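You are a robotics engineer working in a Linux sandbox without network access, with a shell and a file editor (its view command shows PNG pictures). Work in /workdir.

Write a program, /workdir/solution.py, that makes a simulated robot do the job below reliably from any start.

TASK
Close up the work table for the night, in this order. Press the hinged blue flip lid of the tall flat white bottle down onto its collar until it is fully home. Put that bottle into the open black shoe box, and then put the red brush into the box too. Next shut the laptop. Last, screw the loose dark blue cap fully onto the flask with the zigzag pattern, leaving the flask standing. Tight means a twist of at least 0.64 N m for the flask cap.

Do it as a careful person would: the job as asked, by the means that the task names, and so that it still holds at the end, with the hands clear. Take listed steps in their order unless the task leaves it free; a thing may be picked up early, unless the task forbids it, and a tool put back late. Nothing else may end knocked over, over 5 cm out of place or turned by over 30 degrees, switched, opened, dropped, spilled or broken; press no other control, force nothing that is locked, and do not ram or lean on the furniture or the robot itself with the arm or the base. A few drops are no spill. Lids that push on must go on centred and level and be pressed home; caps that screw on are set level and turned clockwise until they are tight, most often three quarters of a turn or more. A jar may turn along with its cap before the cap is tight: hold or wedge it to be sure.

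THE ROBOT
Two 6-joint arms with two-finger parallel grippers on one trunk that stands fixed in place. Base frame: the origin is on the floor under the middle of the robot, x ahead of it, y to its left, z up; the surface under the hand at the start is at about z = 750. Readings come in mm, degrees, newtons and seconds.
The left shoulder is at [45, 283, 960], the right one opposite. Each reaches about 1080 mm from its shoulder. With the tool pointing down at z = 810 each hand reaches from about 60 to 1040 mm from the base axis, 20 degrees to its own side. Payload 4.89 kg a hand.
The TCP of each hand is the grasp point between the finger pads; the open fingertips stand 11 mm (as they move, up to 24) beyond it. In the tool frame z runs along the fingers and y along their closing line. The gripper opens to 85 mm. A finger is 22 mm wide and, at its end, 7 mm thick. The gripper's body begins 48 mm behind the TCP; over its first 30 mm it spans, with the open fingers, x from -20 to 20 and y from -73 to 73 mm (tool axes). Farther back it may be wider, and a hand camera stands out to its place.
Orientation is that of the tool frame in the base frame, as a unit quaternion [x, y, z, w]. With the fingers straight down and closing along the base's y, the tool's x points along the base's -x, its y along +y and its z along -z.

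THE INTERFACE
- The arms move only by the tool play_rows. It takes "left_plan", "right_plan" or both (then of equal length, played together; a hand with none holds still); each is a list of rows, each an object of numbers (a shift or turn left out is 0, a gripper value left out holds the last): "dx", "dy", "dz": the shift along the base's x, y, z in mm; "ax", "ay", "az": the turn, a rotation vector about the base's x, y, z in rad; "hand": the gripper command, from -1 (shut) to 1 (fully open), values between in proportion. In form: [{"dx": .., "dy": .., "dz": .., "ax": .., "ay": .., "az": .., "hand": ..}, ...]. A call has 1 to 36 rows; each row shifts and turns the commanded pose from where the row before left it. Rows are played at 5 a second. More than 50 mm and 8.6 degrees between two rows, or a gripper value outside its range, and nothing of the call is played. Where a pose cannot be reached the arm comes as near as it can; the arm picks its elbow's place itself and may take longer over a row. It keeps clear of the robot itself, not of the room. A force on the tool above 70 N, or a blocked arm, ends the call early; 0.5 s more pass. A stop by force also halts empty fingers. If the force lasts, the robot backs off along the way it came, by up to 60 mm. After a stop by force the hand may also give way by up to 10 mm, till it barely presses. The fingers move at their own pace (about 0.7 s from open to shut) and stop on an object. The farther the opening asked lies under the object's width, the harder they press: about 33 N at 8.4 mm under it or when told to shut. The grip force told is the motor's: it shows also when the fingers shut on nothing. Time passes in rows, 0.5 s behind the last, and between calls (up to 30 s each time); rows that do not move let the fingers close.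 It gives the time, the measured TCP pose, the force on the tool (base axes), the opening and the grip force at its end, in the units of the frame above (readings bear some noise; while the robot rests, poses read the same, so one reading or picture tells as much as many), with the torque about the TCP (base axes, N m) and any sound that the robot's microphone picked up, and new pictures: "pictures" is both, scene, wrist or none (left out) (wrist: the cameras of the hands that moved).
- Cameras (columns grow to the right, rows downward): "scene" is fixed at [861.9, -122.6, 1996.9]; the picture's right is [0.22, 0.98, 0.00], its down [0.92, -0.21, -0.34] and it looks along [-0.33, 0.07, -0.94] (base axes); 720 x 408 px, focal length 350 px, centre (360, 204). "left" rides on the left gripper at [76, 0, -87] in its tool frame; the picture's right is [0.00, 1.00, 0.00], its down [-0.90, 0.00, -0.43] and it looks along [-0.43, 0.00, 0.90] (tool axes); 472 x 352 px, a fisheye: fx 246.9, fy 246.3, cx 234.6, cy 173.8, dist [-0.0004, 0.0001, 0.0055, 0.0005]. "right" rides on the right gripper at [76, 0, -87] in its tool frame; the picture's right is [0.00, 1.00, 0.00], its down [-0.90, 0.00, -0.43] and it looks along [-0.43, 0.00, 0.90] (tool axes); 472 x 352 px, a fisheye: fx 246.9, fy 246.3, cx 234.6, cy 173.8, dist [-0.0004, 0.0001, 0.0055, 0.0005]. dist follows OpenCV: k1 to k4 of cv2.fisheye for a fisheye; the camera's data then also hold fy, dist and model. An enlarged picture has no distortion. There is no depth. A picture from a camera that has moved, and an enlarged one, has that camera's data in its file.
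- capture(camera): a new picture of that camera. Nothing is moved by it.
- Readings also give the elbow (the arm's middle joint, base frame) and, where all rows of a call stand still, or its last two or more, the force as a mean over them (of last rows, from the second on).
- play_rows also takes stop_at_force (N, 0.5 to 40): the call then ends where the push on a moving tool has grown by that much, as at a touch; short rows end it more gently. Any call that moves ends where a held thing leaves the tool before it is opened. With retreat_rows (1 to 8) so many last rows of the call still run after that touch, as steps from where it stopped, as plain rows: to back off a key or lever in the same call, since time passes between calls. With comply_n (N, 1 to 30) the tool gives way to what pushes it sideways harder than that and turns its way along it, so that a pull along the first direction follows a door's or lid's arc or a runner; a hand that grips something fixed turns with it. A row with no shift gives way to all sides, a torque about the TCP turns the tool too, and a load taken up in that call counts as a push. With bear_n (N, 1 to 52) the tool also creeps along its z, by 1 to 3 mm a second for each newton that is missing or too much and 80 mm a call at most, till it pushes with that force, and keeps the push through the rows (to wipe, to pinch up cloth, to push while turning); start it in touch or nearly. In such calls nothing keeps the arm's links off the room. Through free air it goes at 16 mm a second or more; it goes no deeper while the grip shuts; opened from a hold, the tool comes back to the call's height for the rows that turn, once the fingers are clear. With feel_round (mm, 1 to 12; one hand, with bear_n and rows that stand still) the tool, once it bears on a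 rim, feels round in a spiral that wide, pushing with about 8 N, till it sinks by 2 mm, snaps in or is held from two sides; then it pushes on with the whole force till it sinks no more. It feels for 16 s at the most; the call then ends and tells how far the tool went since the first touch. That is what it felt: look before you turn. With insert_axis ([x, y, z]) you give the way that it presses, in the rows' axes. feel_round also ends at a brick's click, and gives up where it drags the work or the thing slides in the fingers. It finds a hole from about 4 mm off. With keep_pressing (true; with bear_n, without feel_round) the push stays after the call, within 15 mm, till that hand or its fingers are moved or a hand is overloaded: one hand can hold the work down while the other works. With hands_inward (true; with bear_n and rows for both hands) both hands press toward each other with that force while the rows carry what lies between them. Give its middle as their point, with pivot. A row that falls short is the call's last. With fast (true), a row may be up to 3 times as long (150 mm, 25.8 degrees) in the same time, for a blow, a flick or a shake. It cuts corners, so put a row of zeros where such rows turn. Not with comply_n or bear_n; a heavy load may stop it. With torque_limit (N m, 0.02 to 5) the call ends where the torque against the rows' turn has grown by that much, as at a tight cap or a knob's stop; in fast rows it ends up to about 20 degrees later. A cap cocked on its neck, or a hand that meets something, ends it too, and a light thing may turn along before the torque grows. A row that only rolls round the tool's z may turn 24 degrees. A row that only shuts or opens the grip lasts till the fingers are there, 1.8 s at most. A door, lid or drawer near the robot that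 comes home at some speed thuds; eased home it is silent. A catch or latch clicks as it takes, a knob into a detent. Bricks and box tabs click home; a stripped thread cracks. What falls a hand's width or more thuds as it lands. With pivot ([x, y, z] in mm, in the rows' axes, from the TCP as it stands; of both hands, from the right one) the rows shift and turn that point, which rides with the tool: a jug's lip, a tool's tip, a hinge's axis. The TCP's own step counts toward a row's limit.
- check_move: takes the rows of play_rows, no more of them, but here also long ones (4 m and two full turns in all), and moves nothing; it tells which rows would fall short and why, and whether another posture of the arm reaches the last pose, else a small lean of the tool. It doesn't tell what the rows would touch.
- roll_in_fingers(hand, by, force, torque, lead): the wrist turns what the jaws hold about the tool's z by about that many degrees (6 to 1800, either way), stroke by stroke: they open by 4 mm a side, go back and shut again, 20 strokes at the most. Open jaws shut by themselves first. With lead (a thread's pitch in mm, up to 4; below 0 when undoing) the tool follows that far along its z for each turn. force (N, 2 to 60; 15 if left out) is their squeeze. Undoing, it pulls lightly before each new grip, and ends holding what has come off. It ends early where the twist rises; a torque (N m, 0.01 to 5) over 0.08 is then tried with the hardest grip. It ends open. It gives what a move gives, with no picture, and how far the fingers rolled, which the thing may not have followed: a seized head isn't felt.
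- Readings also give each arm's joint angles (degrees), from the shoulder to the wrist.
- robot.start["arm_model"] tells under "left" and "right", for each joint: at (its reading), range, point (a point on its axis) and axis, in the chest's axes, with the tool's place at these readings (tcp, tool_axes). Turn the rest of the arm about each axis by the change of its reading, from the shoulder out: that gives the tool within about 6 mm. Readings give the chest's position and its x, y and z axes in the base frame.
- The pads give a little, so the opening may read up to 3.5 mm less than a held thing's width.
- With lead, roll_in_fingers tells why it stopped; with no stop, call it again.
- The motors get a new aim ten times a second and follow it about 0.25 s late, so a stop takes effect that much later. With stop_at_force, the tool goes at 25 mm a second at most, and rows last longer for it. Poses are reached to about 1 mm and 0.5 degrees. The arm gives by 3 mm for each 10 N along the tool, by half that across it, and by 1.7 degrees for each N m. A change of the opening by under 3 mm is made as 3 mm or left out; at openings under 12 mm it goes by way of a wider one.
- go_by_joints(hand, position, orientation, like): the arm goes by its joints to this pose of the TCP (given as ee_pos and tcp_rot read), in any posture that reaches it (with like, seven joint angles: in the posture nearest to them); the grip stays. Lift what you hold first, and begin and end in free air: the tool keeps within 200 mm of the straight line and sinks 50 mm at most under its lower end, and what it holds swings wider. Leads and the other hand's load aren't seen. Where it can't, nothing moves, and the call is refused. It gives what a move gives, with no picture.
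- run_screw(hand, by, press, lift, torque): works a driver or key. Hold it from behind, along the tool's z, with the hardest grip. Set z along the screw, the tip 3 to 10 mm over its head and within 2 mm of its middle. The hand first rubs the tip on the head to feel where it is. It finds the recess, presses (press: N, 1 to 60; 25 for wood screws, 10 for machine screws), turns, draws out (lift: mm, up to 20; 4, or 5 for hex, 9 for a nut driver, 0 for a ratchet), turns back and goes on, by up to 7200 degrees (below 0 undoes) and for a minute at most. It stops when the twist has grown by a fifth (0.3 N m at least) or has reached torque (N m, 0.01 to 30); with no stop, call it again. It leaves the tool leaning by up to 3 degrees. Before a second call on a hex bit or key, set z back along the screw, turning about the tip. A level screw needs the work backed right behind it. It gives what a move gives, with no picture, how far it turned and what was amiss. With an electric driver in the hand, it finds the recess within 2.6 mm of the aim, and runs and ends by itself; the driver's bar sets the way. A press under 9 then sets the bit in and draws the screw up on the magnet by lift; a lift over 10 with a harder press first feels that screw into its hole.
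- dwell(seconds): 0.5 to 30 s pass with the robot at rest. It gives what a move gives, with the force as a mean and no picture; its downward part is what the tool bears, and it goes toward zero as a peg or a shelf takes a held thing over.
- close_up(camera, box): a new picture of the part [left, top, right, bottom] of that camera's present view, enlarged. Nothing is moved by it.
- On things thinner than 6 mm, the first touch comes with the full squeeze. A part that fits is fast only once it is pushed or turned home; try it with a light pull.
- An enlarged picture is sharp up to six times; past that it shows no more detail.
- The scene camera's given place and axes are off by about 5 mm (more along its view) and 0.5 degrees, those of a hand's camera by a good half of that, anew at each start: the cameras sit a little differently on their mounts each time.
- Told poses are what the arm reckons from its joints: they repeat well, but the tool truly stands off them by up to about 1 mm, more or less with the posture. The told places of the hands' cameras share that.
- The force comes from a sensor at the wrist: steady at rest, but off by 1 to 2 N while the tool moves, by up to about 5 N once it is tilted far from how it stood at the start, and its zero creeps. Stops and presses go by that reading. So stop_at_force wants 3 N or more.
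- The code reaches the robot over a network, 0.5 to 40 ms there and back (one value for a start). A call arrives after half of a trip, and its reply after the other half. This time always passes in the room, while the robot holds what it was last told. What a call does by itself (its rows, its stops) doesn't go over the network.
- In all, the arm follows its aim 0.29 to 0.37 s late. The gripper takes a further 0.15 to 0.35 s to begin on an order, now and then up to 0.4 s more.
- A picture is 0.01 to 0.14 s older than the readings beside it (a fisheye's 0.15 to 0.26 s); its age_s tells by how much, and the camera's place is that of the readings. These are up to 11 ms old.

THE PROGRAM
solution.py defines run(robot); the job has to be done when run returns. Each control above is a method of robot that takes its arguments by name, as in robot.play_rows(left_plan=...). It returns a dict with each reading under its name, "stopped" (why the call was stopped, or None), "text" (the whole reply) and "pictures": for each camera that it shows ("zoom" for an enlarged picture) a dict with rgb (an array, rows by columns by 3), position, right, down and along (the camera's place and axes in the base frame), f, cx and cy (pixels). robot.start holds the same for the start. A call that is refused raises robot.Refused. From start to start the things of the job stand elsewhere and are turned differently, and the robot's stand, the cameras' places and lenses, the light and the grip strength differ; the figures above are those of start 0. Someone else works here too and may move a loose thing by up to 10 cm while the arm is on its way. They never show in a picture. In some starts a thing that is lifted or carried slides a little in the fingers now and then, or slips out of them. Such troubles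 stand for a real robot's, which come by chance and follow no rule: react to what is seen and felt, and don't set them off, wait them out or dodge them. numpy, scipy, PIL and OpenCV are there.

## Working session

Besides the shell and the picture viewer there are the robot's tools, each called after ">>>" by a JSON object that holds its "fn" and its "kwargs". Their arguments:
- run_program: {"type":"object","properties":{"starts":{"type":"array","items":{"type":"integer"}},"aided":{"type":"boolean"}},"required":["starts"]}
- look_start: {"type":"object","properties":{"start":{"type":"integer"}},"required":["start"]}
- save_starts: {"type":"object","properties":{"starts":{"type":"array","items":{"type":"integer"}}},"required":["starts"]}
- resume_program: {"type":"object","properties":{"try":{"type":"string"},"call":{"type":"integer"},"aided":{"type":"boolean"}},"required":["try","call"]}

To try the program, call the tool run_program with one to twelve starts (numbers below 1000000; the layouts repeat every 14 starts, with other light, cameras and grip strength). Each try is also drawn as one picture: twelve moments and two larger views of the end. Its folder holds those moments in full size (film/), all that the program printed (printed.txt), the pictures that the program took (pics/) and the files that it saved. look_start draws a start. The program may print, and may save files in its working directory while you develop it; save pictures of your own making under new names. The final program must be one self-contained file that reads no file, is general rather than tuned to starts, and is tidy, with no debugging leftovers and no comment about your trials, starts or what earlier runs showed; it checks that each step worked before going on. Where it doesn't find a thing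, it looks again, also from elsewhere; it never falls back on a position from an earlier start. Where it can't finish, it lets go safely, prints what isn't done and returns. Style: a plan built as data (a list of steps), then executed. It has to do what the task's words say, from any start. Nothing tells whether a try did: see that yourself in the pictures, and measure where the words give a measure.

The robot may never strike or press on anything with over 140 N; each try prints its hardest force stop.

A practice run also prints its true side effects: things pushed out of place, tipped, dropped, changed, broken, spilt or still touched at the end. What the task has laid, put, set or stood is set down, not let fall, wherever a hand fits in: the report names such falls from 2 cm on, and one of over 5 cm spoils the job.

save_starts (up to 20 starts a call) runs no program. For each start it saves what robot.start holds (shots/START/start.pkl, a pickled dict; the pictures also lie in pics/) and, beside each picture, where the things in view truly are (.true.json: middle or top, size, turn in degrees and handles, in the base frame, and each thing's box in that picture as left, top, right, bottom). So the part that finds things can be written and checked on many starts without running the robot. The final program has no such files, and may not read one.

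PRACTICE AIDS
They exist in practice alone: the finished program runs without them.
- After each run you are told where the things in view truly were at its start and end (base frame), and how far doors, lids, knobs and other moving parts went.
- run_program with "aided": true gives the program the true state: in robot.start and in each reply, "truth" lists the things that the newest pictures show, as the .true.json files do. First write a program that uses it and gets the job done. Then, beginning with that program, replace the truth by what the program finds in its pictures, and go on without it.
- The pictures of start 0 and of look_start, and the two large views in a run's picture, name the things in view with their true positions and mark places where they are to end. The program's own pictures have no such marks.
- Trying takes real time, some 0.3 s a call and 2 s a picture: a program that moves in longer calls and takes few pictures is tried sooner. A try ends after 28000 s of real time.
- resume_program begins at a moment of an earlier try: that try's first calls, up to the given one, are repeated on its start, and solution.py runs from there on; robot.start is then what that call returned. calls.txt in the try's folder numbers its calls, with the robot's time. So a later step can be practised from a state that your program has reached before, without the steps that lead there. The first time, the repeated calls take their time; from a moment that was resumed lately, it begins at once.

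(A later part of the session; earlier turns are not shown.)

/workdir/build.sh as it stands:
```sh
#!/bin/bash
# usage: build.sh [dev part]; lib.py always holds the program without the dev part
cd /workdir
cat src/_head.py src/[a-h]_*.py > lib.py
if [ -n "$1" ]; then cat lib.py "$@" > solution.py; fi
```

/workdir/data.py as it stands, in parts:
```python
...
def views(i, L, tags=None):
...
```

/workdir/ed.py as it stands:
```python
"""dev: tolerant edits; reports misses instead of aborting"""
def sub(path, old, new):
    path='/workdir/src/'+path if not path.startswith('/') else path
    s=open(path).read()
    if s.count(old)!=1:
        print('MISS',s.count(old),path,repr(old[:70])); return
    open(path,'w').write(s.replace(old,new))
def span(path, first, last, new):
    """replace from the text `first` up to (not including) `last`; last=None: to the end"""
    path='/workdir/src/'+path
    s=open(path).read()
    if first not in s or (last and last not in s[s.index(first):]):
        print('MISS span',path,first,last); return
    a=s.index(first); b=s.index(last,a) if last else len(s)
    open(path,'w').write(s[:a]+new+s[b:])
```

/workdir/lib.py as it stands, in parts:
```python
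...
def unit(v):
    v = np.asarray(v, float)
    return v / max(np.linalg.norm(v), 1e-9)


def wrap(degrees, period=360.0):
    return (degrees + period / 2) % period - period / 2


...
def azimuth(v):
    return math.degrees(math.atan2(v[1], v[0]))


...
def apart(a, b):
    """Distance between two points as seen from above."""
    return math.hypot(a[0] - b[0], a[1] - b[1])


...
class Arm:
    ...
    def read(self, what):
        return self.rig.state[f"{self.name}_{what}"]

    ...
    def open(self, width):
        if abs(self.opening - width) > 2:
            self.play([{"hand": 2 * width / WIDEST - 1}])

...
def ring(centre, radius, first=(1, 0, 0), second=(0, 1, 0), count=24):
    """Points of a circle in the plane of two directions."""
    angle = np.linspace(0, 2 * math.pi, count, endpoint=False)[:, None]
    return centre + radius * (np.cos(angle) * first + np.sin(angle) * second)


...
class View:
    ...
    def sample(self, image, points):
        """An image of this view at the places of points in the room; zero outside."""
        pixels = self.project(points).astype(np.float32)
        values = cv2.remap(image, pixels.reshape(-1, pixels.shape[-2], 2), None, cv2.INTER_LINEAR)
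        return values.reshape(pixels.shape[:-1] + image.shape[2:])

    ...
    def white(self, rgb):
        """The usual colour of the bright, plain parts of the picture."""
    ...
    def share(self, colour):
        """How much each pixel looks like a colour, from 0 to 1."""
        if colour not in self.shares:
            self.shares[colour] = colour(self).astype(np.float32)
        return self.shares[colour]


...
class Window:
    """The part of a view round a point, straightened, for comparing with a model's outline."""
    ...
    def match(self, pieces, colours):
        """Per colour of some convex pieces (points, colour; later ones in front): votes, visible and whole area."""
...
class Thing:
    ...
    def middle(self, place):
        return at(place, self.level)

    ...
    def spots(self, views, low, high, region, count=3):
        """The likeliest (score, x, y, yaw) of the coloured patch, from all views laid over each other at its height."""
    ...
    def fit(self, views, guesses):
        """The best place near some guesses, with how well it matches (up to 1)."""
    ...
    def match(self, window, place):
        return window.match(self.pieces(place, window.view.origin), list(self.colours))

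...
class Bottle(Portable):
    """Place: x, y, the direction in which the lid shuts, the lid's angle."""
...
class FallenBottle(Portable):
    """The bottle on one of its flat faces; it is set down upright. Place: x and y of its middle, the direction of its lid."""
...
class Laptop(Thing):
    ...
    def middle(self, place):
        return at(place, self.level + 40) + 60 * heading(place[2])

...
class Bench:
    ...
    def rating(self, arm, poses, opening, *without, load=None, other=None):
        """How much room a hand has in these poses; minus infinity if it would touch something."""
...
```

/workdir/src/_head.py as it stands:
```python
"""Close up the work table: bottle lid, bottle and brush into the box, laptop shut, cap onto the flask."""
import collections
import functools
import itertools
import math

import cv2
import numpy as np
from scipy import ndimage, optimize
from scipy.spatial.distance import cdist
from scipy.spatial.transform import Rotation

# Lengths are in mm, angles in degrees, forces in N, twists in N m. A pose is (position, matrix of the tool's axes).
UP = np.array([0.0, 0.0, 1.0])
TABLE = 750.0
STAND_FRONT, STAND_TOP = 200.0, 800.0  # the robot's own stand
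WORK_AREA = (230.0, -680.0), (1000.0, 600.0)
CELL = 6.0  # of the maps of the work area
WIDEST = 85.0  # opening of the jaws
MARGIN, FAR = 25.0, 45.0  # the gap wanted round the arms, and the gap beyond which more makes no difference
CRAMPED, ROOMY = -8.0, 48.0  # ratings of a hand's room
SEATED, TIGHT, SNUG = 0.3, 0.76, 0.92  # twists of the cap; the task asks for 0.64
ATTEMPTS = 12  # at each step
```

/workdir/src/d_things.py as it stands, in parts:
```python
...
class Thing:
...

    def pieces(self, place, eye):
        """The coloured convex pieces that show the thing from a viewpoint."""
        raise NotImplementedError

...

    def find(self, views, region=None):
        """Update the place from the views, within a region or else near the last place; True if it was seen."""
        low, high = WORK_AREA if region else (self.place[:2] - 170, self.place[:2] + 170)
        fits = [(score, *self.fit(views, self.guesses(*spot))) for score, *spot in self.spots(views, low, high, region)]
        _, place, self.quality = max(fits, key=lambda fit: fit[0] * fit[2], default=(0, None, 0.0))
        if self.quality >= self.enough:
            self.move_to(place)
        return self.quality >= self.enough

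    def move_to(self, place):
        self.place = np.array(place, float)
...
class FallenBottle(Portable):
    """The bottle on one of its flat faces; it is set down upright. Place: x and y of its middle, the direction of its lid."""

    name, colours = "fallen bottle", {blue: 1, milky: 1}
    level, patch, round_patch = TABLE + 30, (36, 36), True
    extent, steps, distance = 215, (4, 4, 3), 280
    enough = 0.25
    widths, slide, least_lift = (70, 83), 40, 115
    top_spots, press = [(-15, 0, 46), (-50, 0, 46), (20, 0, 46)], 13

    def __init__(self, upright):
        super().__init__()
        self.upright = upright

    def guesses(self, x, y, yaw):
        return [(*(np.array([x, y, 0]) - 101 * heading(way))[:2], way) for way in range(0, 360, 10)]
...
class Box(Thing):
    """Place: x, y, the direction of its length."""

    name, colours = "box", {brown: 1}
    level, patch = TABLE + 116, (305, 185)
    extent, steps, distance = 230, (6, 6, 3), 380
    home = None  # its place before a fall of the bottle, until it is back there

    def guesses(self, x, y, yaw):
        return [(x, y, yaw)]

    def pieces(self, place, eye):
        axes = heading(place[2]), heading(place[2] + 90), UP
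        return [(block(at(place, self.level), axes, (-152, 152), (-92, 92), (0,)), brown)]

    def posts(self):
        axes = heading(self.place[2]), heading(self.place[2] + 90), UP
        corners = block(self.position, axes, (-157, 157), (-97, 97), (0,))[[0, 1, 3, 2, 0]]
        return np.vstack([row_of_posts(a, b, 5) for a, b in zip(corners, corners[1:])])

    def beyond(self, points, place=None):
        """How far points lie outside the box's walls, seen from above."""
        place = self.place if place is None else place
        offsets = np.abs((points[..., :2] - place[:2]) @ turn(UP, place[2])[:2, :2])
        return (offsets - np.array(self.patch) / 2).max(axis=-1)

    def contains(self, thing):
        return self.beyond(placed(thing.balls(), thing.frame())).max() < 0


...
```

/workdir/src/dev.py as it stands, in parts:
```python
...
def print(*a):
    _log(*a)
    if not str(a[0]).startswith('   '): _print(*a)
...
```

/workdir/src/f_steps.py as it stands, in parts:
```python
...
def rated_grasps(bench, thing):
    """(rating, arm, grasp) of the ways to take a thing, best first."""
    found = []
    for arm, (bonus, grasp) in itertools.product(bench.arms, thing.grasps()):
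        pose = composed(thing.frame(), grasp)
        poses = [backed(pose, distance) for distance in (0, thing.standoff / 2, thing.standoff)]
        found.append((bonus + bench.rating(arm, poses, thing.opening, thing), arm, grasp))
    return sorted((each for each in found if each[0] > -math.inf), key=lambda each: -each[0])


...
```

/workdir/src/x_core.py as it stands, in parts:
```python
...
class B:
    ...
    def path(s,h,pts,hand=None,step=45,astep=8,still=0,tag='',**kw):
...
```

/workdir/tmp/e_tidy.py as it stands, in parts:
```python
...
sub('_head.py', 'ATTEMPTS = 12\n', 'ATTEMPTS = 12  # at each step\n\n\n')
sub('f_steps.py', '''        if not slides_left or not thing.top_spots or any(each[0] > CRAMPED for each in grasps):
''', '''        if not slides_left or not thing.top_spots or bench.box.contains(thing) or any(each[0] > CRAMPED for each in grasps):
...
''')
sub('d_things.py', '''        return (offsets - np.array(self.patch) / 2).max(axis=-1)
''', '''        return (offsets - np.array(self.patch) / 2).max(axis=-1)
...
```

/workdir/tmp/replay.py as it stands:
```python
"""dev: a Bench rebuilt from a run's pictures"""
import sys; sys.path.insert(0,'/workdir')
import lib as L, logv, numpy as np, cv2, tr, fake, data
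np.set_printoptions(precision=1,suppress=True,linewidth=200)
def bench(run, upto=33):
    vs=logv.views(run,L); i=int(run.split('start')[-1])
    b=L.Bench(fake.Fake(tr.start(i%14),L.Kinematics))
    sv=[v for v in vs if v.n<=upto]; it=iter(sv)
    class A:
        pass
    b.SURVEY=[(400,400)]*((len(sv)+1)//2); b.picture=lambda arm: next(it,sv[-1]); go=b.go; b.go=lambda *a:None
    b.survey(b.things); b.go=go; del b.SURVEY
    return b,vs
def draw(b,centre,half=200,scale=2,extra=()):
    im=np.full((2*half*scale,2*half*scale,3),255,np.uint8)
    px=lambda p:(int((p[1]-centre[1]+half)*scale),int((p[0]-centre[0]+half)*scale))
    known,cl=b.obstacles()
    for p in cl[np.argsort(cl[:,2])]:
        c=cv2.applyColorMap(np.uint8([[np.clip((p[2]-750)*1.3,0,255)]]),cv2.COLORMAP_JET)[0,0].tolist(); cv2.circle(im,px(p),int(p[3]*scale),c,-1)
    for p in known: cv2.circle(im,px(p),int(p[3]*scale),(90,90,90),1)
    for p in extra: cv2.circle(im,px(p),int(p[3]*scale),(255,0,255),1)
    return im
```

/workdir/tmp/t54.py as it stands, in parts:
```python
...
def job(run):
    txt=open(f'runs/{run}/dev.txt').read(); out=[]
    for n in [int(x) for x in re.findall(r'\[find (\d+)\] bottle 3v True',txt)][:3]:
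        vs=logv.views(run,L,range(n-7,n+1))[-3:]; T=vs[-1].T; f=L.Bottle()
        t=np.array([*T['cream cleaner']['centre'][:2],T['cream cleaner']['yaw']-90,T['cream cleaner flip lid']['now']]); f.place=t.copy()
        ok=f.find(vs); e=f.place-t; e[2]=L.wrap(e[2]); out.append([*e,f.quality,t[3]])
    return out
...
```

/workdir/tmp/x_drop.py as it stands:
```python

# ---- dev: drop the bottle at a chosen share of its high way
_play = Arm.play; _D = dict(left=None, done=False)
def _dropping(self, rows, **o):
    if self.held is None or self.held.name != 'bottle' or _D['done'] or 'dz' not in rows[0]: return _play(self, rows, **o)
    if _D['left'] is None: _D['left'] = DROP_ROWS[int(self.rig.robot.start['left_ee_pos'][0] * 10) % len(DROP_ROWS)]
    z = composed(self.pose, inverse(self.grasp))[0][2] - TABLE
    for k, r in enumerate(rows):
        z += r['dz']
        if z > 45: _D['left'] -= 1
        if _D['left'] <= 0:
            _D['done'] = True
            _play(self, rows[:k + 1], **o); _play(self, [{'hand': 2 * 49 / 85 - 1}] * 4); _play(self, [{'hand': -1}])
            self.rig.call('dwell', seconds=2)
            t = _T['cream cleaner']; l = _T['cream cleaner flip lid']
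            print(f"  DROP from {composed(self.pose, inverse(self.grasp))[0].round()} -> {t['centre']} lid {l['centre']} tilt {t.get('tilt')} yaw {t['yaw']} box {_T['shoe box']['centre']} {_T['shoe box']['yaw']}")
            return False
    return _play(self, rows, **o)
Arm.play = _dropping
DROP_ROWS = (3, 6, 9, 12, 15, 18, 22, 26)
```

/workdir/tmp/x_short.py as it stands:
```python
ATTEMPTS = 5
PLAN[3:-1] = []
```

```bash
cd /workdir; cat tmp/dry.py | head -70; ls tmp | tr '\n' ' '; ls runs | tail -30 | tr '\n' ' '
```

```text
"""dev: the whole plan on a kinematic stand-in, with the maps of real surveys. usage: dry.py LAYOUTS SEEDS"""
import sys,time,pickle,os,io,contextlib; sys.path.insert(0,'/workdir/tmp')
from replay import *
RUNS={0:'039_start42',1:'039_start43',2:'039_start44',3:'039_start45',4:'039_start46',5:'039_start47',6:'039_start48',7:'039_start49',8:'021_start8',9:'022_start37',10:'042_start52',11:'042_start53',12:'022_start40',13:'022_start41'}
def maps(i):
    f=f'/workdir/tmp/map{i}.pkl'
    if not os.path.exists(f):
        log,_=logv.load(RUNS[i]); import re
        upto=int(re.search(r'\[find (\d+)\]',open(f'/workdir/runs/{RUNS[i]}/dev.txt').read())[1])
        b,vs=bench(RUNS[i],upto)
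        text=open(f'/workdir/runs/{RUNS[i]}/dev.txt').read()
        for t in (b.bottle,b.brush,b.flask,b.cap):
            m=re.search(r'\[find (\d+)\] '+t.name+' [23]v True',text)
            if m:
                close=[v for v in vs if v.n<=int(m[1])][-3:]; old=t.place.copy(); t.find(close)
                if L.apart(old,t.place)<15: b.refine_clutter(t,close)
                else: t.place=old
        pickle.dump(dict(clutter=b.clutter,inland=b.inland,spare=b.spare,accounted=b.accounted,foot=b.rack.foot,bowl=b.bowl.middle,places=[t.place for t in b.things]),open(f,'wb'))
    return pickle.load(open(f,'rb'))
def dry(i,seed,verbose=False):
    M=maps(i); rng=np.random.default_rng(seed*100+i); notes=[]; W=[0]; G=[99,'']
    robot=fake.Fake(tr.start(i),L.Kinematics); b=L.Bench(robot); stage=['']
    b.picture=lambda arm:None; b.confirm=lambda *a:None; b.refine_clutter=lambda *a:None
    def look(t):
        v=b.views_of(t)
        if len(v)<2: notes.append(f'{len(v)} views of {t.name}')
        if not v: raise L.Failed('no view of '+t.name)
        return v
    b.look_at=look
    class Done(Exception): pass
    def stop(v): raise Done
    h=L.heights; L.heights=stop
    try: b.survey([])
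    except Done: pass
    except L.Failed as e: return 'survey: '+str(e)
    finally: L.heights=h
    b.clutter,b.inland,b.spare,b.accounted,b.rack.foot,b.bowl.middle=[M[k] for k in('clutter','inland','spare','accounted','foot','bowl')]
    for t,p in zip(b.things,M['places']): t.place=p.copy()
    moved=''
    if seed:
        t=[b.bottle,b.brush,b.flask,b.cap][seed%4]; p0=t.place.copy()
        for _ in range(300):
            t.place[:2]=p0[:2]+rng.uniform(40,100)*L.heading(rng.uniform(0,360))[:2]
            B=np.array([[*t.place,z,38] for z in (790,850,910)]) if t is b.flask else L.placed(t.balls(),t.frame())
            if L.gap_to_posts(B,np.vstack(b.obstacles(t)))>3 and L.looked_up(b.inland,B).min()>45 and b.box.beyond(B).min()>0 and (t is b.brush or L.looked_up(b.spare,B).min()>10): break
        else: t.place=p0
        moved=f'{t.name}->{t.place[:2].round(0)}'
    grip=L.grip; sq=L.Arm.squeeze; touch=L.Arm.touch; saved=(L.measure_mouth,L.turn_cap,L.best)
    def g(bench,arm,thing,*a): W[0]=np.mean(thing.widths); grip(bench,arm,thing,*a)
    def s(arm): robot.st[arm.name+'_grip_width']=b.rig.state[arm.name+'_grip_width']=W[0]; return W[0]
    def tch(arm,pose,step,force): arm.follow([L.raised(pose,11)]); return True
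    def mouth(bench,arm):
        for turned in (-80,100): bench.go(arm,L.beside_mouth(arm,bench.flask,turned))
    def tc(bench,arm): bench.cap.turned=350; return L.SNUG
    def bst(ch,what):
        ch=list(ch); r=max((c[0] for c in ch),default=-np.inf)
        if verbose: print('   ',what,round(r,0))
        if what.startswith(('lay','slide')): notes.append(what.split()[0]+' '+what.split()[2])
        elif r<0: notes.append(f'{what} {r:.0f}')
        if what.startswith(('slide','reach')): W[0]=0
        return saved[2](ch,what)
    L.grip,L.Arm.squeeze,L.Arm.touch,L.measure_mouth,L.turn_cap,L.best=g,s,tch,mouth,tc,bst
    try:
        for step in L.PLAN[1:]:
            for k in range(3):
                try:
                    with contextlib.redirect_stdout(sys.stdout if verbose else io.StringIO()):
                        L.let_go(b)
                        try: step.act(b)
                        except L.Failed as e:
a a.txt b b.txt c d data.pkl dry.py dv.sh e.py e_tidy.py geo.py m.png m0.png m1.png m2.png map0.pkl map1.pkl map10.pkl map11.pkl map12.pkl map13.pkl map2.pkl map3.pkl map4.pkl map5.pkl map6.pkl map7.pkl map8.pkl map9.pkl o.png paths.png paths.py probe.py replay.py resume.py slips.py t.py t1.py t10.py t11.py t12.py t13.py t14.py t15.py t2.py t20.py t21.py t22.py t23.py t24.py t25.py t26.py t27.py t28.py t30.py t31.py t32.py t33.py t34.py t35.py t36.py t37.py t38.py t39.py t40.py t41.py t42.py t43.py t44.py t45.py t46.py t47.py t48.py t49.py t5.py t50.py t51.py t52.py t53.py t54.py t55.py t56.py t57.py t6.py t60.py t61.py t62.py t63.py t64.py t7.py t8.py t9.py unused.py v046.py x1.py x1_brush.py x1_fall.py x2.py x_drop.py x_short.py x_survey.py 046_start105 046_start106 046_start107 046_start108 046_start109 046_start110 046_start111 047_start105 047_start108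 048_start105 049_start0 049_start1 049_start11 049_start12 049_start2 049_start23 049_start3 049_start4 049_start5 049_start6 049_start7 049_start8 050_start0 050_start11 050_start2 050_start3 050_start4 050_start5 050_start7 050_start8 
```

```bash
cd /workdir; cat > tmp/e.py <<'EOF'
from ed import *
sub('d_things.py', '''    def pieces(self, place, eye):
        body = np.vstack([ring(np.array([0, y, z]), 22)''', '''    def find(self, views, region=None):
        """Its collar may reach out over the table's edge."""
        return super().find(views, region and (lambda points: np.any([region(points + by) for by in ring(np.zeros(3), 60, count=8)], axis=0) | region(points)))

    def shown_by(self, view):
        """No view from the grip's distance does: the bottle fills it and passes for the table's white."""
        return False

    def pieces(self, place, eye):
        body = np.vstack([ring(np.array([0, y, z]), 22)''')
EOF
python3 -c "import sys; sys.path.insert(0,'.'); exec(open('tmp/e.py').read())"; ./build.sh src/dev.py tmp/x_drop.py tmp/x_short.py; cat tmp/dv.sh; cat tmp/replay.py
```

```text
#!/bin/bash
# dv.sh RUN_START FROM TO : filtered dev log
sed -n "/^${2:-1}\./,/^${3:-9}\./p" /workdir/runs/$1/dev.txt | grep -v "force on the tool changed" | sed 's/the commanded pose.*one//; s/ M \[[^]]*\]//; s/^ *//' | cut -c1-${W:-160}
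"""dev: a Bench rebuilt from a run's pictures"""
import sys; sys.path.insert(0,'/workdir')
import lib as L, logv, numpy as np, cv2, tr, fake, data
np.set_printoptions(precision=1,suppress=True,linewidth=200)
def bench(run, upto=33):
    vs=logv.views(run,L); i=int(run.split('start')[-1])
    b=L.Bench(fake.Fake(tr.start(i%14),L.Kinematics))
    sv=[v for v in vs if v.n<=upto]; it=iter(sv)
    class A:
        pass
    b.SURVEY=[(400,400)]*((len(sv)+1)//2); b.picture=lambda arm: next(it,sv[-1]); go=b.go; b.go=lambda *a:None
    b.survey(b.things); b.go=go; del b.SURVEY
    return b,vs
def draw(b,centre,half=200,scale=2,extra=()):
    im=np.full((2*half*scale,2*half*scale,3),255,np.uint8)
    px=lambda p:(int((p[1]-centre[1]+half)*scale),int((p[0]-centre[0]+half)*scale))
    known,cl=b.obstacles()
    for p in cl[np.argsort(cl[:,2])]:
        c=cv2.applyColorMap(np.uint8([[np.clip((p[2]-750)*1.3,0,255)]]),cv2.COLORMAP_JET)[0,0].tolist(); cv2.circle(im,px(p),int(p[3]*scale),c,-1)
    for p in known: cv2.circle(im,px(p),int(p[3]*scale),(90,90,90),1)
    for p in extra: cv2.circle(im,px(p),int(p[3]*scale),(255,0,255),1)
    return im
```

>>> {"fn": "run_program", "kwargs": {"starts": [2,3,7], "aided": true}}

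```text
start 2: the program ran to its end; ended at 370 s after 218 calls; force stops 0; side effects: none; picture: runs/051_start2/film.png
truly, at the start (base frame, mm): cream cleaner flip lid middle [496.0, -111.0, 974.0], turned to 110.0 degrees (shut 0.0, open 150.0); cream cleaner middle [488.0, -140.0, 853.0], turned -15.0 degrees; shoe box middle [509.0, 306.0, 808.0], turned -146.0 degrees; red sole brush middle [676.0, 9.0, 770.0], turned 78.0 degrees; laptop lid middle [728.0, 268.0, 866.0], turned to 111.0 degrees (shut 0.0, open 111.0); zigzag-patterned flask middle [412.0, -243.0, 850.0], turned -95.0 degrees; foam cleaner pump middle [646.0, 77.0, 908.0], slid to -0.0 (shut 0.0, open 13.0); pump collar middle [650.0, 79.0, 823.0], turned -60.0 degrees; foam cleaner bottle middle [650.0, 79.0, 812.0], turned -60.0 degrees; laptop grave key middle [784.0, 115.0, 765.0], slid to -0.0 (shut 0.0, open 2.0); laptop one key middle [789.0, 134.0, 765.0], slid to -0.0 (shut 0.0, open 2.0); long-handled scouring brush middle [832.0, 38.0, 767.0], turned 83.0 degrees; laptop two key middle [794.0, 152.0, 765.0], slid to -0.0 (shut 0.0, open 2.0)
truly, at the end (base frame, mm): cream cleaner flip lid middle [425.0, 252.0, 964.0], turned to -0.0 degrees (shut 0.0, open 150.0); cream cleaner middle [425.0, 252.0, 857.0], turned -55.0 degrees; shoe box middle [509.0, 306.0, 808.0], turned -146.0 degrees; red sole brush middle [676.0, 9.0, 770.0], turned 78.0 degrees; laptop lid middle [728.0, 268.0, 866.0], turned to 111.0 degrees (shut 0.0, open 111.0); zigzag-patterned flask middle [412.0, -243.0, 850.0], turned -95.0 degrees
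truly, parts that move: cream cleaner flip lid turns from 0 (shut) to 150 (open) degrees: 110 at the start, -0 to 110 on the way, -0 at the end; laptop lid turns from 0 (shut) to 111 (open) degrees: 111 at the start, 111 to 111 on the way, 111 at the end; foam cleaner pump slides from 0 (shut) to 13 (open) mm: -0 at the start, -0 to -0 on the way, -0 at the end; laptop grave key slides from 0 (shut) to 2 (open) mm: -0 at the start, -0 to -0 on the way, -0 at the end; laptop one key slides from 0 (shut) to 2 (open) mm: -0 at the start, -0 to -0 on the way, -0 at the end; laptop two key slides from 0 (shut) to 2 (open) mm: -0 at the start, -0 to -0 on the way, -0 at the end; laptop three key slides from 0 (shut) to 2 (open) mm: -0 at the start, -0 to -0 on the way, -0 at the end; laptop tab key slides from 0 (shut) to 2 (open) mm: -0 at the start, -0 to -0 on the way, -0 at the end
1. find the things on the table
2. press the bottle's flip lid home
  the flip lid was pressed down to +0.2 mm from home
3. put the bottle into the box
  DROP from [489.  69. 972.] -> [490.0, 69.0, 853.0] lid [489.0, 69.0, 960.0] tilt 0 yaw -37.0 box [509.0, 306.0, 808.0] -146.0
  the bottle slipped out of the fingers
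4. take the hands clear
Done.

start 3: the program ran to its end; ended at 760 s after 480 calls; force stops 0; side effects: none; picture: runs/051_start3/film.png
truly, at the start (base frame, mm): cream cleaner flip lid middle [499.0, -155.0, 974.0], turned to 110.0 degrees (shut 0.0, open 150.0); cream cleaner middle [471.0, -168.0, 853.0], turned -66.0 degrees; shoe box middle [433.0, 177.0, 808.0], turned -104.0 degrees; red sole brush middle [676.0, 9.0, 770.0], turned 79.0 degrees; laptop lid middle [727.0, 268.0, 866.0], turned to 111.0 degrees (shut 0.0, open 111.0); zigzag-patterned flask middle [345.0, -115.0, 850.0], turned -172.0 degrees; foam cleaner pump middle [646.0, 77.0, 908.0], slid to -0.0 (shut 0.0, open 13.0); pump collar middle [650.0, 79.0, 823.0], turned -60.0 degrees; foam cleaner bottle middle [650.0, 79.0, 812.0], turned -60.0 degrees; stiff nylon shoe brush middle [675.0, -408.0, 768.0], turned 99.0 degrees; narrow detail brush middle [682.0, -327.0, 755.0], turned 107.0 degrees; steel bowl middle [687.0, -143.0, 798.0], turned 90.0 degrees; tongue of the black left trainer middle [698.0, -581.0, 838.0], turned to -0.0 degrees (shut 0.0, open 50.0); horsehair shoe brush middle [671.0, -476.0, 772.0], turned 99.0 degrees; flask cap middle [450.0, -350.0, 761.0], turned 90.0 degrees
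truly, at the end (base frame, mm): cream cleaner flip lid middle [500.0, 283.0, 777.0], turned to 0.0 degrees (shut 0.0, open 150.0); cream cleaner middle [469.0, 180.0, 777.0], turned -17.0 degrees; shoe box middle [431.0, 162.0, 808.0], turned -107.0 degrees; red sole brush middle [676.0, 9.0, 770.0], turned 79.0 degrees; laptop lid middle [727.0, 268.0, 866.0], turned to 111.0 degrees (shut 0.0, open 111.0); zigzag-patterned flask middle [345.0, -115.0, 850.0], turned -172.0 degrees
truly, parts that move: cream cleaner flip lid turns from 0 (shut) to 150 (open) degrees: 110 at the start, -0 to 110 on the way, 0 at the end; laptop lid turns from 0 (shut) to 111 (open) degrees: 111 at the start, 111 to 111 on the way, 111 at the end; foam cleaner pump slides from 0 (shut) to 13 (open) mm: -0 at the start, -0 to -0 on the way, -0 at the end; tongue of the black left trainer turns from 0 (shut) to 50 (open) degrees: -0 at the start, -0 to -0 on the way, -0 at the end; laptop esc key slides from 0 (shut) to 2 (open) mm: -0 at the start, -0 to -0 on the way, -0 at the end; laptop f one key slides from 0 (shut) to 2 (open) mm: -0 at the start, -0 to -0 on the way, -0 at the end; laptop f two key slides from 0 (shut) to 2 (open) mm: -0 at the start, -0 to -0 on the way, -0 at the end; laptop grave key slides from 0 (shut) to 2 (open) mm: -0 at the start, -0 to -0 on the way, -0 at the end
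1. find the things on the table
2. press the bottle's flip lid home
  the flip lid was pressed down to -0.1 mm from home
3. put the bottle into the box
  DROP from [424.  45. 972.] -> [469.0, 180.0, 777.0] lid [500.0, 283.0, 777.0] tilt 90 yaw -17.0 box [431.0, 162.0, 808.0] -107.0
  the bottle slipped out of the fingers
  the bottle cannot be found
  the bottle cannot be found
  the bottle cannot be found
  the bottle cannot be found
Not done: put the bottle into the box

start 7: the program ran to its end; ended at 391 s after 228 calls; force stops 0; side effects: shoe box was pushed out of place; shoe box was dropped, not set down; picture: runs/051_start7/film.png
truly, at the start (base frame, mm): cream cleaner flip lid middle [309.0, 92.0, 974.0], turned to 110.0 degrees (shut 0.0, open 150.0); cream cleaner middle [339.0, 94.0, 853.0], turned 93.0 degrees; shoe box middle [398.0, 338.0, 808.0], turned -44.0 degrees; red sole brush middle [676.0, 9.0, 770.0], turned 78.0 degrees; laptop lid middle [728.0, 268.0, 866.0], turned to 111.0 degrees (shut 0.0, open 111.0); zigzag-patterned flask middle [470.0, -91.0, 850.0], turned -54.0 degrees; foam cleaner pump middle [646.0, 77.0, 908.0], slid to -0.0 (shut 0.0, open 13.0); steel bowl middle [687.0, -144.0, 798.0], turned 90.0 degrees; pump collar middle [650.0, 79.0, 823.0], turned -60.0 degrees
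truly, at the end (base frame, mm): cream cleaner flip lid middle [328.0, 414.0, 964.0], turned to -0.0 degrees (shut 0.0, open 150.0); cream cleaner middle [329.0, 414.0, 857.0], turned -137.0 degrees; shoe box middle [335.0, 471.0, 808.0], turned 8.0 degrees; red sole brush middle [676.0, 9.0, 770.0], turned 78.0 degrees; laptop lid middle [728.0, 268.0, 866.0], turned to 111.0 degrees (shut 0.0, open 111.0); zigzag-patterned flask middle [470.0, -91.0, 850.0], turned -54.0 degrees
truly, parts that move: cream cleaner flip lid turns from 0 (shut) to 150 (open) degrees: 110 at the start, -0 to 110 on the way, -0 at the end; laptop lid turns from 0 (shut) to 111 (open) degrees: 111 at the start, 111 to 111 on the way, 111 at the end; foam cleaner pump slides from 0 (shut) to 13 (open) mm: -0 at the start, -0 to -0 on the way, -0 at the end; tongue of the black right trainer turns from 0 (shut) to 50 (open) degrees: -0 at the start, -0 to -0 on the way, -0 at the end; tongue of the black left trainer turns from 0 (shut) to 50 (open) degrees: -0 at the start, -0 to -0 on the way, -0 at the end; laptop esc key slides from 0 (shut) to 2 (open) mm: -0 at the start, -0 to -0 on the way, -0 at the end; laptop f one key slides from 0 (shut) to 2 (open) mm: -0 at the start, -0 to -0 on the way, -0 at the end; laptop f two key slides from 0 (shut) to 2 (open) mm: -0 at the start, -0 to -0 on the way, -0 at the end
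1. find the things on the table
2. press the bottle's flip lid home
  the flip lid was pressed down to -0.3 mm from home
3. put the bottle into the box
  DROP from [367. 195. 972.] -> [368.0, 194.0, 853.0] lid [369.0, 194.0, 960.0] tilt 0 yaw 130.0 box [399.0, 339.0, 808.0] -43.0
  the bottle slipped out of the fingers
4. take the hands clear
Done.
```

```bash
cd /workdir; W=190 tmp/dv.sh 051_start7 3 4 | head -70; echo; W=150 tmp/dv.sh 051_start3 3 4 | grep -v hold | head -24
```

```text
3. put the bottle into the box
[find 72] box 3v True q0.98 [396. 340. 137.] err [-1.8  1.7  0.6]
[find 81] bottle 3v True q0.94 [339.  95.   4.   0.] err [-0.2  1.3  0.6  0. ]
[best] put the bottle into the box: 61 of 11/14 ['left'] [45]
[hold 98 t=175.7] bottle tcp [339.  90. 896.] w 45.2 g 30.6 F [-0.3, 0.3, -8.7] in hand [-20.   0.  27.] tilt 0
[hold 99 t=176.6] bottle tcp [339.  89. 908.] w 45.2 g 30.8 F [-0.1, 0.4, -9.0] in hand [-20.  -0.  27.] tilt 1
[best] put the bottle into the box: 55 of 3/8 [] []
[hold 100 t=180.8] bottle tcp [ 371.  191. 1108.] w 45.2 g 30.6 F [-1.6, 1.0, -9.6] in hand [-25.   0.  31.] tilt 0
[hold 101 t=182.6] bottle tcp [ 372.  190. 1108.] w 48.8 g 0.2 F [-0.9, 0.5, -2.7] in hand [-177.   -1.  183.] tilt 1
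[call 101 t=182.6] None ['heard: thud']
[hold 102 t=184.3] bottle tcp [ 372.  190. 1108.] w 0.0 g 23.4 F [-0.9, 0.4, -2.9] in hand [-177.    1.  183.] tilt 0
DROP from [367. 195. 972.] -> [368.0, 194.0, 853.0] lid [369.0, 194.0, 960.0] tilt 0 yaw 130.0 box [399.0, 339.0, 808.0] -43.0
[short 103] left by [  44. -223.   42.] F [-1.0, 0.5, -2.8] 'time: 186.8\nleft_ee_pos: [371.6, 189.7, 1107.5]\nleft_tcp_rot: [0.387, 0.838, 0.161, -0.349]\nleft_force: [-1.0, 0.5, -2.8]\nlef
the bottle slipped out of the fingers
[find 137] box 10v True q0.96 [398. 341. 137.] err [-0.9  1.7 -0.3]
[find 137] bottle 10v True q0.82 [367. 195.  40.   0.] err [-0.6  1.1  0.4  0. ]
[find 137] brush 10v True q0.80 [676.  11. 170.] err [-0.2  2.3  1.8]
[find 137] fallen bottle 10v False q0.00 None 
[find 147] box 3v True q0.98 [398. 341. 137.] err [-1.3  1.7 -0.4]
[find 156] bottle 3v True q0.91 [368. 195.  40.   0.] err [0.3 1.3 0.4 0. ]
[find 165] box 3v True q0.98 [397. 340. 137.] err [-1.6  1.2 -0.3]
[find 174] bottle 3v True q0.91 [368. 195.  40.   0.] err [0.2 1.5 0.4 0. ]
[best] put the bottle into the box: 57 of 9/12 ['left'] [45]
[truth 190] shoe box [399.0, 339.0, 808.0] -> [402.0, 334.0, 808.0] yaw -43.0->-48.0 tilt 0
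[truth 191] shoe box [402.0, 334.0, 808.0] -> [404.0, 333.0, 811.0] yaw -48.0->-50.0 tilt 1
[hold 191 t=321.2] bottle tcp [372. 191. 892.] w 47.6 g 31.0 F [-1.5, 0.4, -10.5] in hand [-20.  -2.  29.] tilt 1
[truth 192] shoe box [404.0, 333.0, 811.0] -> [405.0, 329.0, 1014.0] yaw -50.0->-50.0 tilt 5
[hold 192 t=324.1] bottle tcp [ 371.  191. 1103.] w 47.6 g 30.5 F [-1.1, 1.0, -10.5] in hand [-20.  -2.  29.] tilt 2
[best] put the bottle into the box: 55 of 3/8 [] []
[truth 193] shoe box [405.0, 329.0, 1014.0] -> [322.0, 473.0, 832.0] yaw -50.0->11.0 tilt 8
[hold 193 t=329.0] bottle tcp [ 330.  412. 1068.] w 45.6 g 30.7 F [-0.9, -0.2, -2.3] in hand [-24.  -0.  28.] tilt 1
[call 193 t=329.0] None ['heard: thud']
[truth 194] shoe box [322.0, 473.0, 832.0] -> [323.0, 463.0, 836.0] yaw 11.0->11.0 tilt 11
[hold 194 t=336.1] bottle tcp [328. 414. 915.] w 45.6 g 30.4 F [0.4, -0.7, -0.8] in hand [-24.  -1.  29.] tilt 1
[truth 195] shoe box [323.0, 463.0, 836.0] -> [335.0, 471.0, 808.0] yaw 11.0->8.0 tilt 0
[hold 195 t=337.2] bottle tcp [328. 414. 912.] w 45.6 g 30.0 F [-0.5, -0.4, -2.1] in hand [-25.  -1.  28.] tilt 2
[hold 196 t=339.6] bottle tcp [328. 414. 894.] w 45.6 g 29.9 F [0.1, 0.4, -1.7] in hand [-24.  -1.  28.] tilt 1
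[hold 197 t=340.6] bottle tcp [328. 414. 894.] w 45.6 g 29.0 F [0.0, 0.3, -0.8] in hand [-24.  -1.  28.] tilt 1
[hold 198 t=342.8] bottle tcp [328. 413. 892.] w 64.0 g 0.1 F [-1.3, -0.4, -1.1] in hand [-26.  -0.  23.] tilt 0
[find 209] box 3v True q0.73 [333. 472.   8.] err [-1.6  1.4  0.3]
[find 218] box 3v True q0.79 [333. 473.   8.] err [-1.6  1.9  0. ]
[find 227] bottle 3v True q0.89 [327. 415. 137.   0.] err [-1.7  1.2  3.7  0. ]
4. take the hands clear

3. put the bottle into the box
[find 72] box 3v True q0.92 [433. 178.  75.] err [-0.   1.1 -1.2]
[find 82] bottle 3v True q0.70 [ 469. -167.  203.    0.] err [-1.6  1.4 -0.5  0. ]
[best] put the bottle into the box: 61 of 8/8 ['right'] [45]
[best] put the bottle into the box: 49 of 1/8 [] []
[truth 103] shoe box [433.0, 177.0, 808.0] -> [431.0, 162.0, 808.0] yaw -104.0->-107.0 tilt 0
[call 103 t=186.4] None ['heard: thud']
DROP from [424.  45. 972.] -> [469.0, 180.0, 777.0] lid [500.0, 283.0, 777.0] tilt 90 yaw -17.0 box [431.0, 162.0, 808.0] -107.0
[short 105] right by [ 17. -37.  42.] F [1.3, 1.6, 1.4] 'time: 190.6\nleft_ee_pos: [307.5, 695.2, 1190.6]\nleft_tcp_rot: [-0.174, 0.985, 0.002, 0.001]
the bottle slipped out of the fingers
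[find 138] box 10v True q0.44 [432. 161.  74.] err [ 0.8 -0.6  0.8]
[find 138] bottle 10v False q-0.19 [ 424.   45. -113.    0.] 
[find 138] brush 10v True q0.76 [680.  11. 170.] err [3.7 1.8 1. ]
[find 138] fallen bottle 10v False q0.14 None 
[find 169] box 10v True q0.47 [431. 162.  73.] err [-0.1 -0.  -0. ]
[find 169] bottle 10v False q-0.50 [ 424.   45. -113.    0.] 
[find 169] brush 10v True q0.75 [679.  11. 170.] err [3.4 2.  0.6]
[find 169] fallen bottle 10v False q0.13 None 
[find 200] box 10v True q0.50 [433. 163.  73.] err [1.8 0.7 0.3]
[find 200] bottle 10v False q-0.03 [ 424.   45. -113.    0.] 
[find 200] brush 10v True q0.76 [679.  11. 170.] err [2.5 2.2 0.5]
[find 200] fallen bottle 10v False q0.07 None 
the bottle cannot be found
[find 231] box 10v True q0.44 [431. 161.  73.] err [ 0.2 -0.7  0.4]
```

```bash
cd /workdir; ./build.sh; cat > tmp/t70.py <<'EOF'
import sys; sys.path.insert(0,'/workdir/tmp')
from replay import *
vs=[v for v in logv.views('051_start3',L) if 105<v.n<=138]
f=L.FallenBottle(L.Bottle()); p=np.array([468.3,177.6,73.2]); tiles=[]
for v in sorted(vs,key=lambda v:L.apart(v.origin,p))[:5]:
    w=L.Window(v,f.middle(p),215,size=220)
    print(v.n,v.origin,f.match(w,p).round(0).tolist())
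    col=[v.sample(v.rgb,w.points)*200]+[np.dstack([v.sample(v.share(c),w.points)*255]*3) for c in (L.milky,L.blue)]
    tiles.append(np.vstack(col))
cv2.imwrite('tmp/o.png',np.clip(np.hstack(tiles),0,255)[...,::-1].astype(np.uint8))
print(f.spots(vs,*L.WORK_AREA,lambda q:q[...,0]>0))
EOF
python3 tmp/t70.py
```

```text
132 [ 563.8  130.4 1246.9] [[86.0, 197.0, 197.0], [2151.0, 3002.0, 3635.0]]
129 [ 323.8  131.5 1246.7] [[82.0, 178.0, 178.0], [2584.0, 3566.0, 3566.0]]
138 [ 534.9  350.1 1248. ] [[110.0, 265.0, 265.0], [1970.0, 3441.0, 3441.0]]
135 [ 693.3  131.2 1246.7] [[0.0, 0.0, 207.0], [0.0, 0.0, 3459.0]]
126 [ 323.9  400.7 1247.3] [[148.0, 248.0, 248.0], [2357.0, 3340.0, 3340.0]]
[(np.float32(0.60011935), np.float64(471.1999999999996), np.float64(115.60000000000525), 0), (np.float32(0.5853469), np.float64(496.3999999999995), np.float64(277.6000000000063), 0), (np.float32(0.5795693), np.float64(435.1999999999996), np.float64(133.60000000000537), 0)]
```

View /workdir/tmp/o.png

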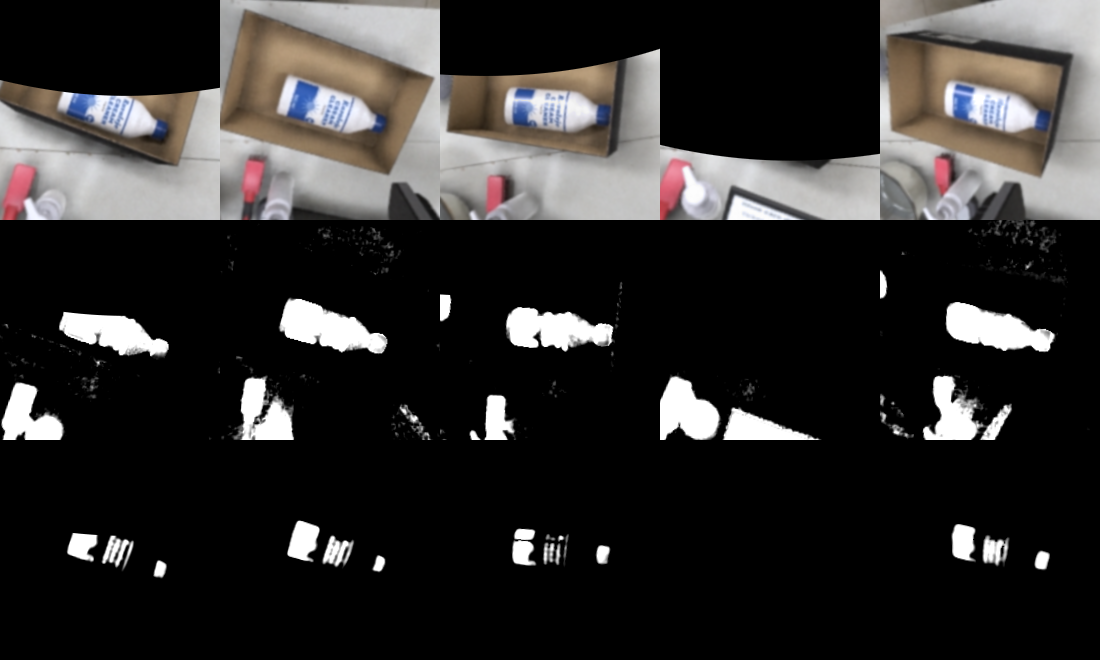

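```bash
cd /workdir; cat > tmp/t71.py <<'EOF'
import sys,re,pickle; sys.path.insert(0,'/workdir/tmp')
from replay import *
cases=[]
for run in '051_start3 050_start3 050_start7 050_start8 050_start2 050_start5 050_start11 050_start4'.split():
    text=open(f'runs/{run}/dev.txt').read()
    ns=[int(n) for n in re.findall(r'\[find (\d+)\] fallen bottle \d+v',text)][:1]
    all_=logv.views(run,L)
    for n in ns:
        vs=[v for v in all_ if v.n<=n][-10:]; T=vs[-1].T
        c,l=np.array(T['cream cleaner']['centre']),np.array(T['cream cleaner flip lid']['centre'])
        cases.append((run,vs,np.array([*(c-2.5*L.unit(l-c))[:2],L.azimuth(l-c)]),c[2]))
for wb in (1,3,6):
    L.FallenBottle.colours={L.blue:wb,L.milky:1}
    for run,vs,t,z in cases:
        f=L.FallenBottle(L.Bottle()); f.enough=-1; f.find(vs,lambda q:(q[...,0]>260)&(q[...,0]<900)&(abs(q[...,1])<500))
        pl,q=f.fit(vs,[t]); e=f.place-t; e[2]=L.wrap(e[2])
        print(wb,run,z,f'q {f.quality:.2f} err',e,f'| from truth {q:.2f}',pl-t)
EOF
python3 tmp/t71.py
```

```text
1 051_start3 777.0 q 0.14 err [3.  5.6 0.6] | from truth 0.09 [ 3.   6.  -0.2]
1 050_start3 777.0 q 0.49 err [ 1.1  4.9 -0.3] | from truth 0.36 [1.7 6.5 0.2]
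1 050_start7 777.0 q 0.26 err [-0.9  1.9 -0. ] | from truth 0.22 [ 0.3  3.5 -1.8]
1 050_start8 777.0 q 0.19 err [0.4 9.2 0.2] | from truth 0.28 [0.2 6.6 0.3]
1 050_start2 773.0 q 0.70 err [-0.8 -1.1  0.4] | from truth 0.70 [-0.8 -2.   1. ]
1 050_start5 853.0 q 0.00 err [nan nan nan] | from truth 0.00 [-303.2  226.1   30.3]
1 050_start11 853.0 q 0.00 err [nan nan nan] | from truth -0.48 [-115.5  -95.4   92.8]
1 050_start4 789.0 q -0.60 err [ -6.5 -20.  163.2] | from truth -0.77 [  0.9 -33.2  -4. ]
3 051_start3 777.0 q 0.31 err [1.9 3.4 0.1] | from truth 0.36 [1.8 2.  0. ]
3 050_start3 777.0 q 0.66 err [ 1.   1.9 -0.4] | from truth 0.65 [1.5 1.3 0.1]
3 050_start7 777.0 q 0.25 err [-1.4  2.6 -0.2] | from truth 0.25 [-1.8  2.9  0.2]
3 050_start8 777.0 q 0.61 err [3.7 3.1 0.8] | from truth 0.56 [ 2.8  2.3 -0. ]
3 050_start2 773.0 q 0.71 err [-0.6 -1.4  0.3] | from truth 0.71 [-0.8 -2.   0.7]
3 050_start5 853.0 q 0.00 err [nan nan nan] | from truth 0.00 [-312.   271.2  -17.1]
3 050_start11 853.0 q 0.00 err [nan nan nan] | from truth 0.00 [-147.9  -77.9  131.6]
3 050_start4 789.0 q 0.30 err [ -0.8 -13.8   1.4] | from truth 0.29 [ -0.  -12.8   1.8]
6 051_start3 777.0 q 0.41 err [ 1.   1.5 -0.1] | from truth 0.41 [1.7 0.5 0.2]
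6 050_start3 777.0 q 0.66 err [ 1.7  1.3 -0.1] | from truth 0.65 [ 0.9  1.2 -0.1]
6 050_start7 777.0 q 0.26 err [-2.6  2.2  0. ] | from truth 0.24 [-2.3  3.6 -0.3]
6 050_start8 777.0 q 0.60 err [3.7 2.7 0.7] | from truth 0.56 [3.3 2.1 0.6]
6 050_start2 773.0 q 0.70 err [ 0.1 -2.   0.6] | from truth 0.57 [ 0.3 -2.   0.5]
6 050_start5 853.0 q 0.00 err [nan nan nan] | from truth 0.00 [-387.7  158.6  281.6]
6 050_start11 853.0 q 0.00 err [nan nan nan] | from truth 0.00 [-149.8  -73.3  131.6]
6 050_start4 789.0 q 0.35 err [  0.6 -12.5   2.5] | from truth 0.26 [-1.1 -6.5  3.4]
```

```bash
cd /workdir; cat > tmp/e.py <<'EOF'
from ed import *
sub('d_things.py', '"fallen bottle", {blue: 1, milky: 1}', '"fallen bottle", {blue: 5, milky: 1}')
sub('d_things.py', "    enough = 0.25\n    widths, slide", "    enough = 0.2\n    widths, slide")
sub('d_things.py', """    extent, steps, distance = 230, (6, 6, 3), 380
""", """    extent, steps, distance = 230, (6, 6, 3), 380
    enough = 0.25  # a bottle that lies in it hides much of its floor
""")
sub('d_things.py', """        return super().find(views, region and (lambda points: np.any([region(points + by) for by in ring(np.zeros(3), 60, count=8)], axis=0) | region(points)))
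""", """        def widened(points):
            return region(points) | np.any([region(points + by) for by in ring(np.zeros(3), 60, count=8)], axis=0)

        return super().find(views, region and widened)
""")
sub('f_steps.py', """        found.append((bonus + bench.rating(arm, poses, thing.opening, thing), arm, grasp))
""", """        if bench.rating(arm, [pose], thing.widths[1], thing) > -math.inf:  # nothing else gets between the jaws
            found.append((bonus + bench.rating(arm, poses, thing.opening, thing), arm, grasp))
""")
EOF
python3 -c "import sys; sys.path.insert(0,'.'); exec(open('tmp/e.py').read())"; ./build.sh src/dev.py; (python3 tmp/dry.py 'range(0,7)' '[0]' > tmp/a.txt & python3 tmp/dry.py 'range(7,14)' '[0]' > tmp/b.txt; wait); cat tmp/a.txt tmp/b.txt | cut -c1-200 | head -80
```

```text
0 0 13s ok  ['take the brush -7', 'lay brush', 'lay cap']
1 0 10s ok  ['lay brush']
2 0 18s ok  ['lay brush']
3 0 12s ok  ['lay brush']
4 0 9s ok  ['lay brush']
5 0 10s ok  ['lay brush']
6 0 13s ok  ['take the brush -5', 'lay brush']
7 0 9s ok  ['slide brush']
8 0 16s ok  ['take the brush -6', 'lay brush']
9 0 10s ok  ['lay brush']
10 0 11s ok  ['lay brush']
11 0 7s ok  ['lay cap']
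12 0 10s ok  ['lay brush']
13 0 13s ok  ['lay brush']
```

```bash
cd /workdir; ./build.sh; cp lib.py solution.py; cp lib.py tmp/v052.py
```

```text
(no output)
```

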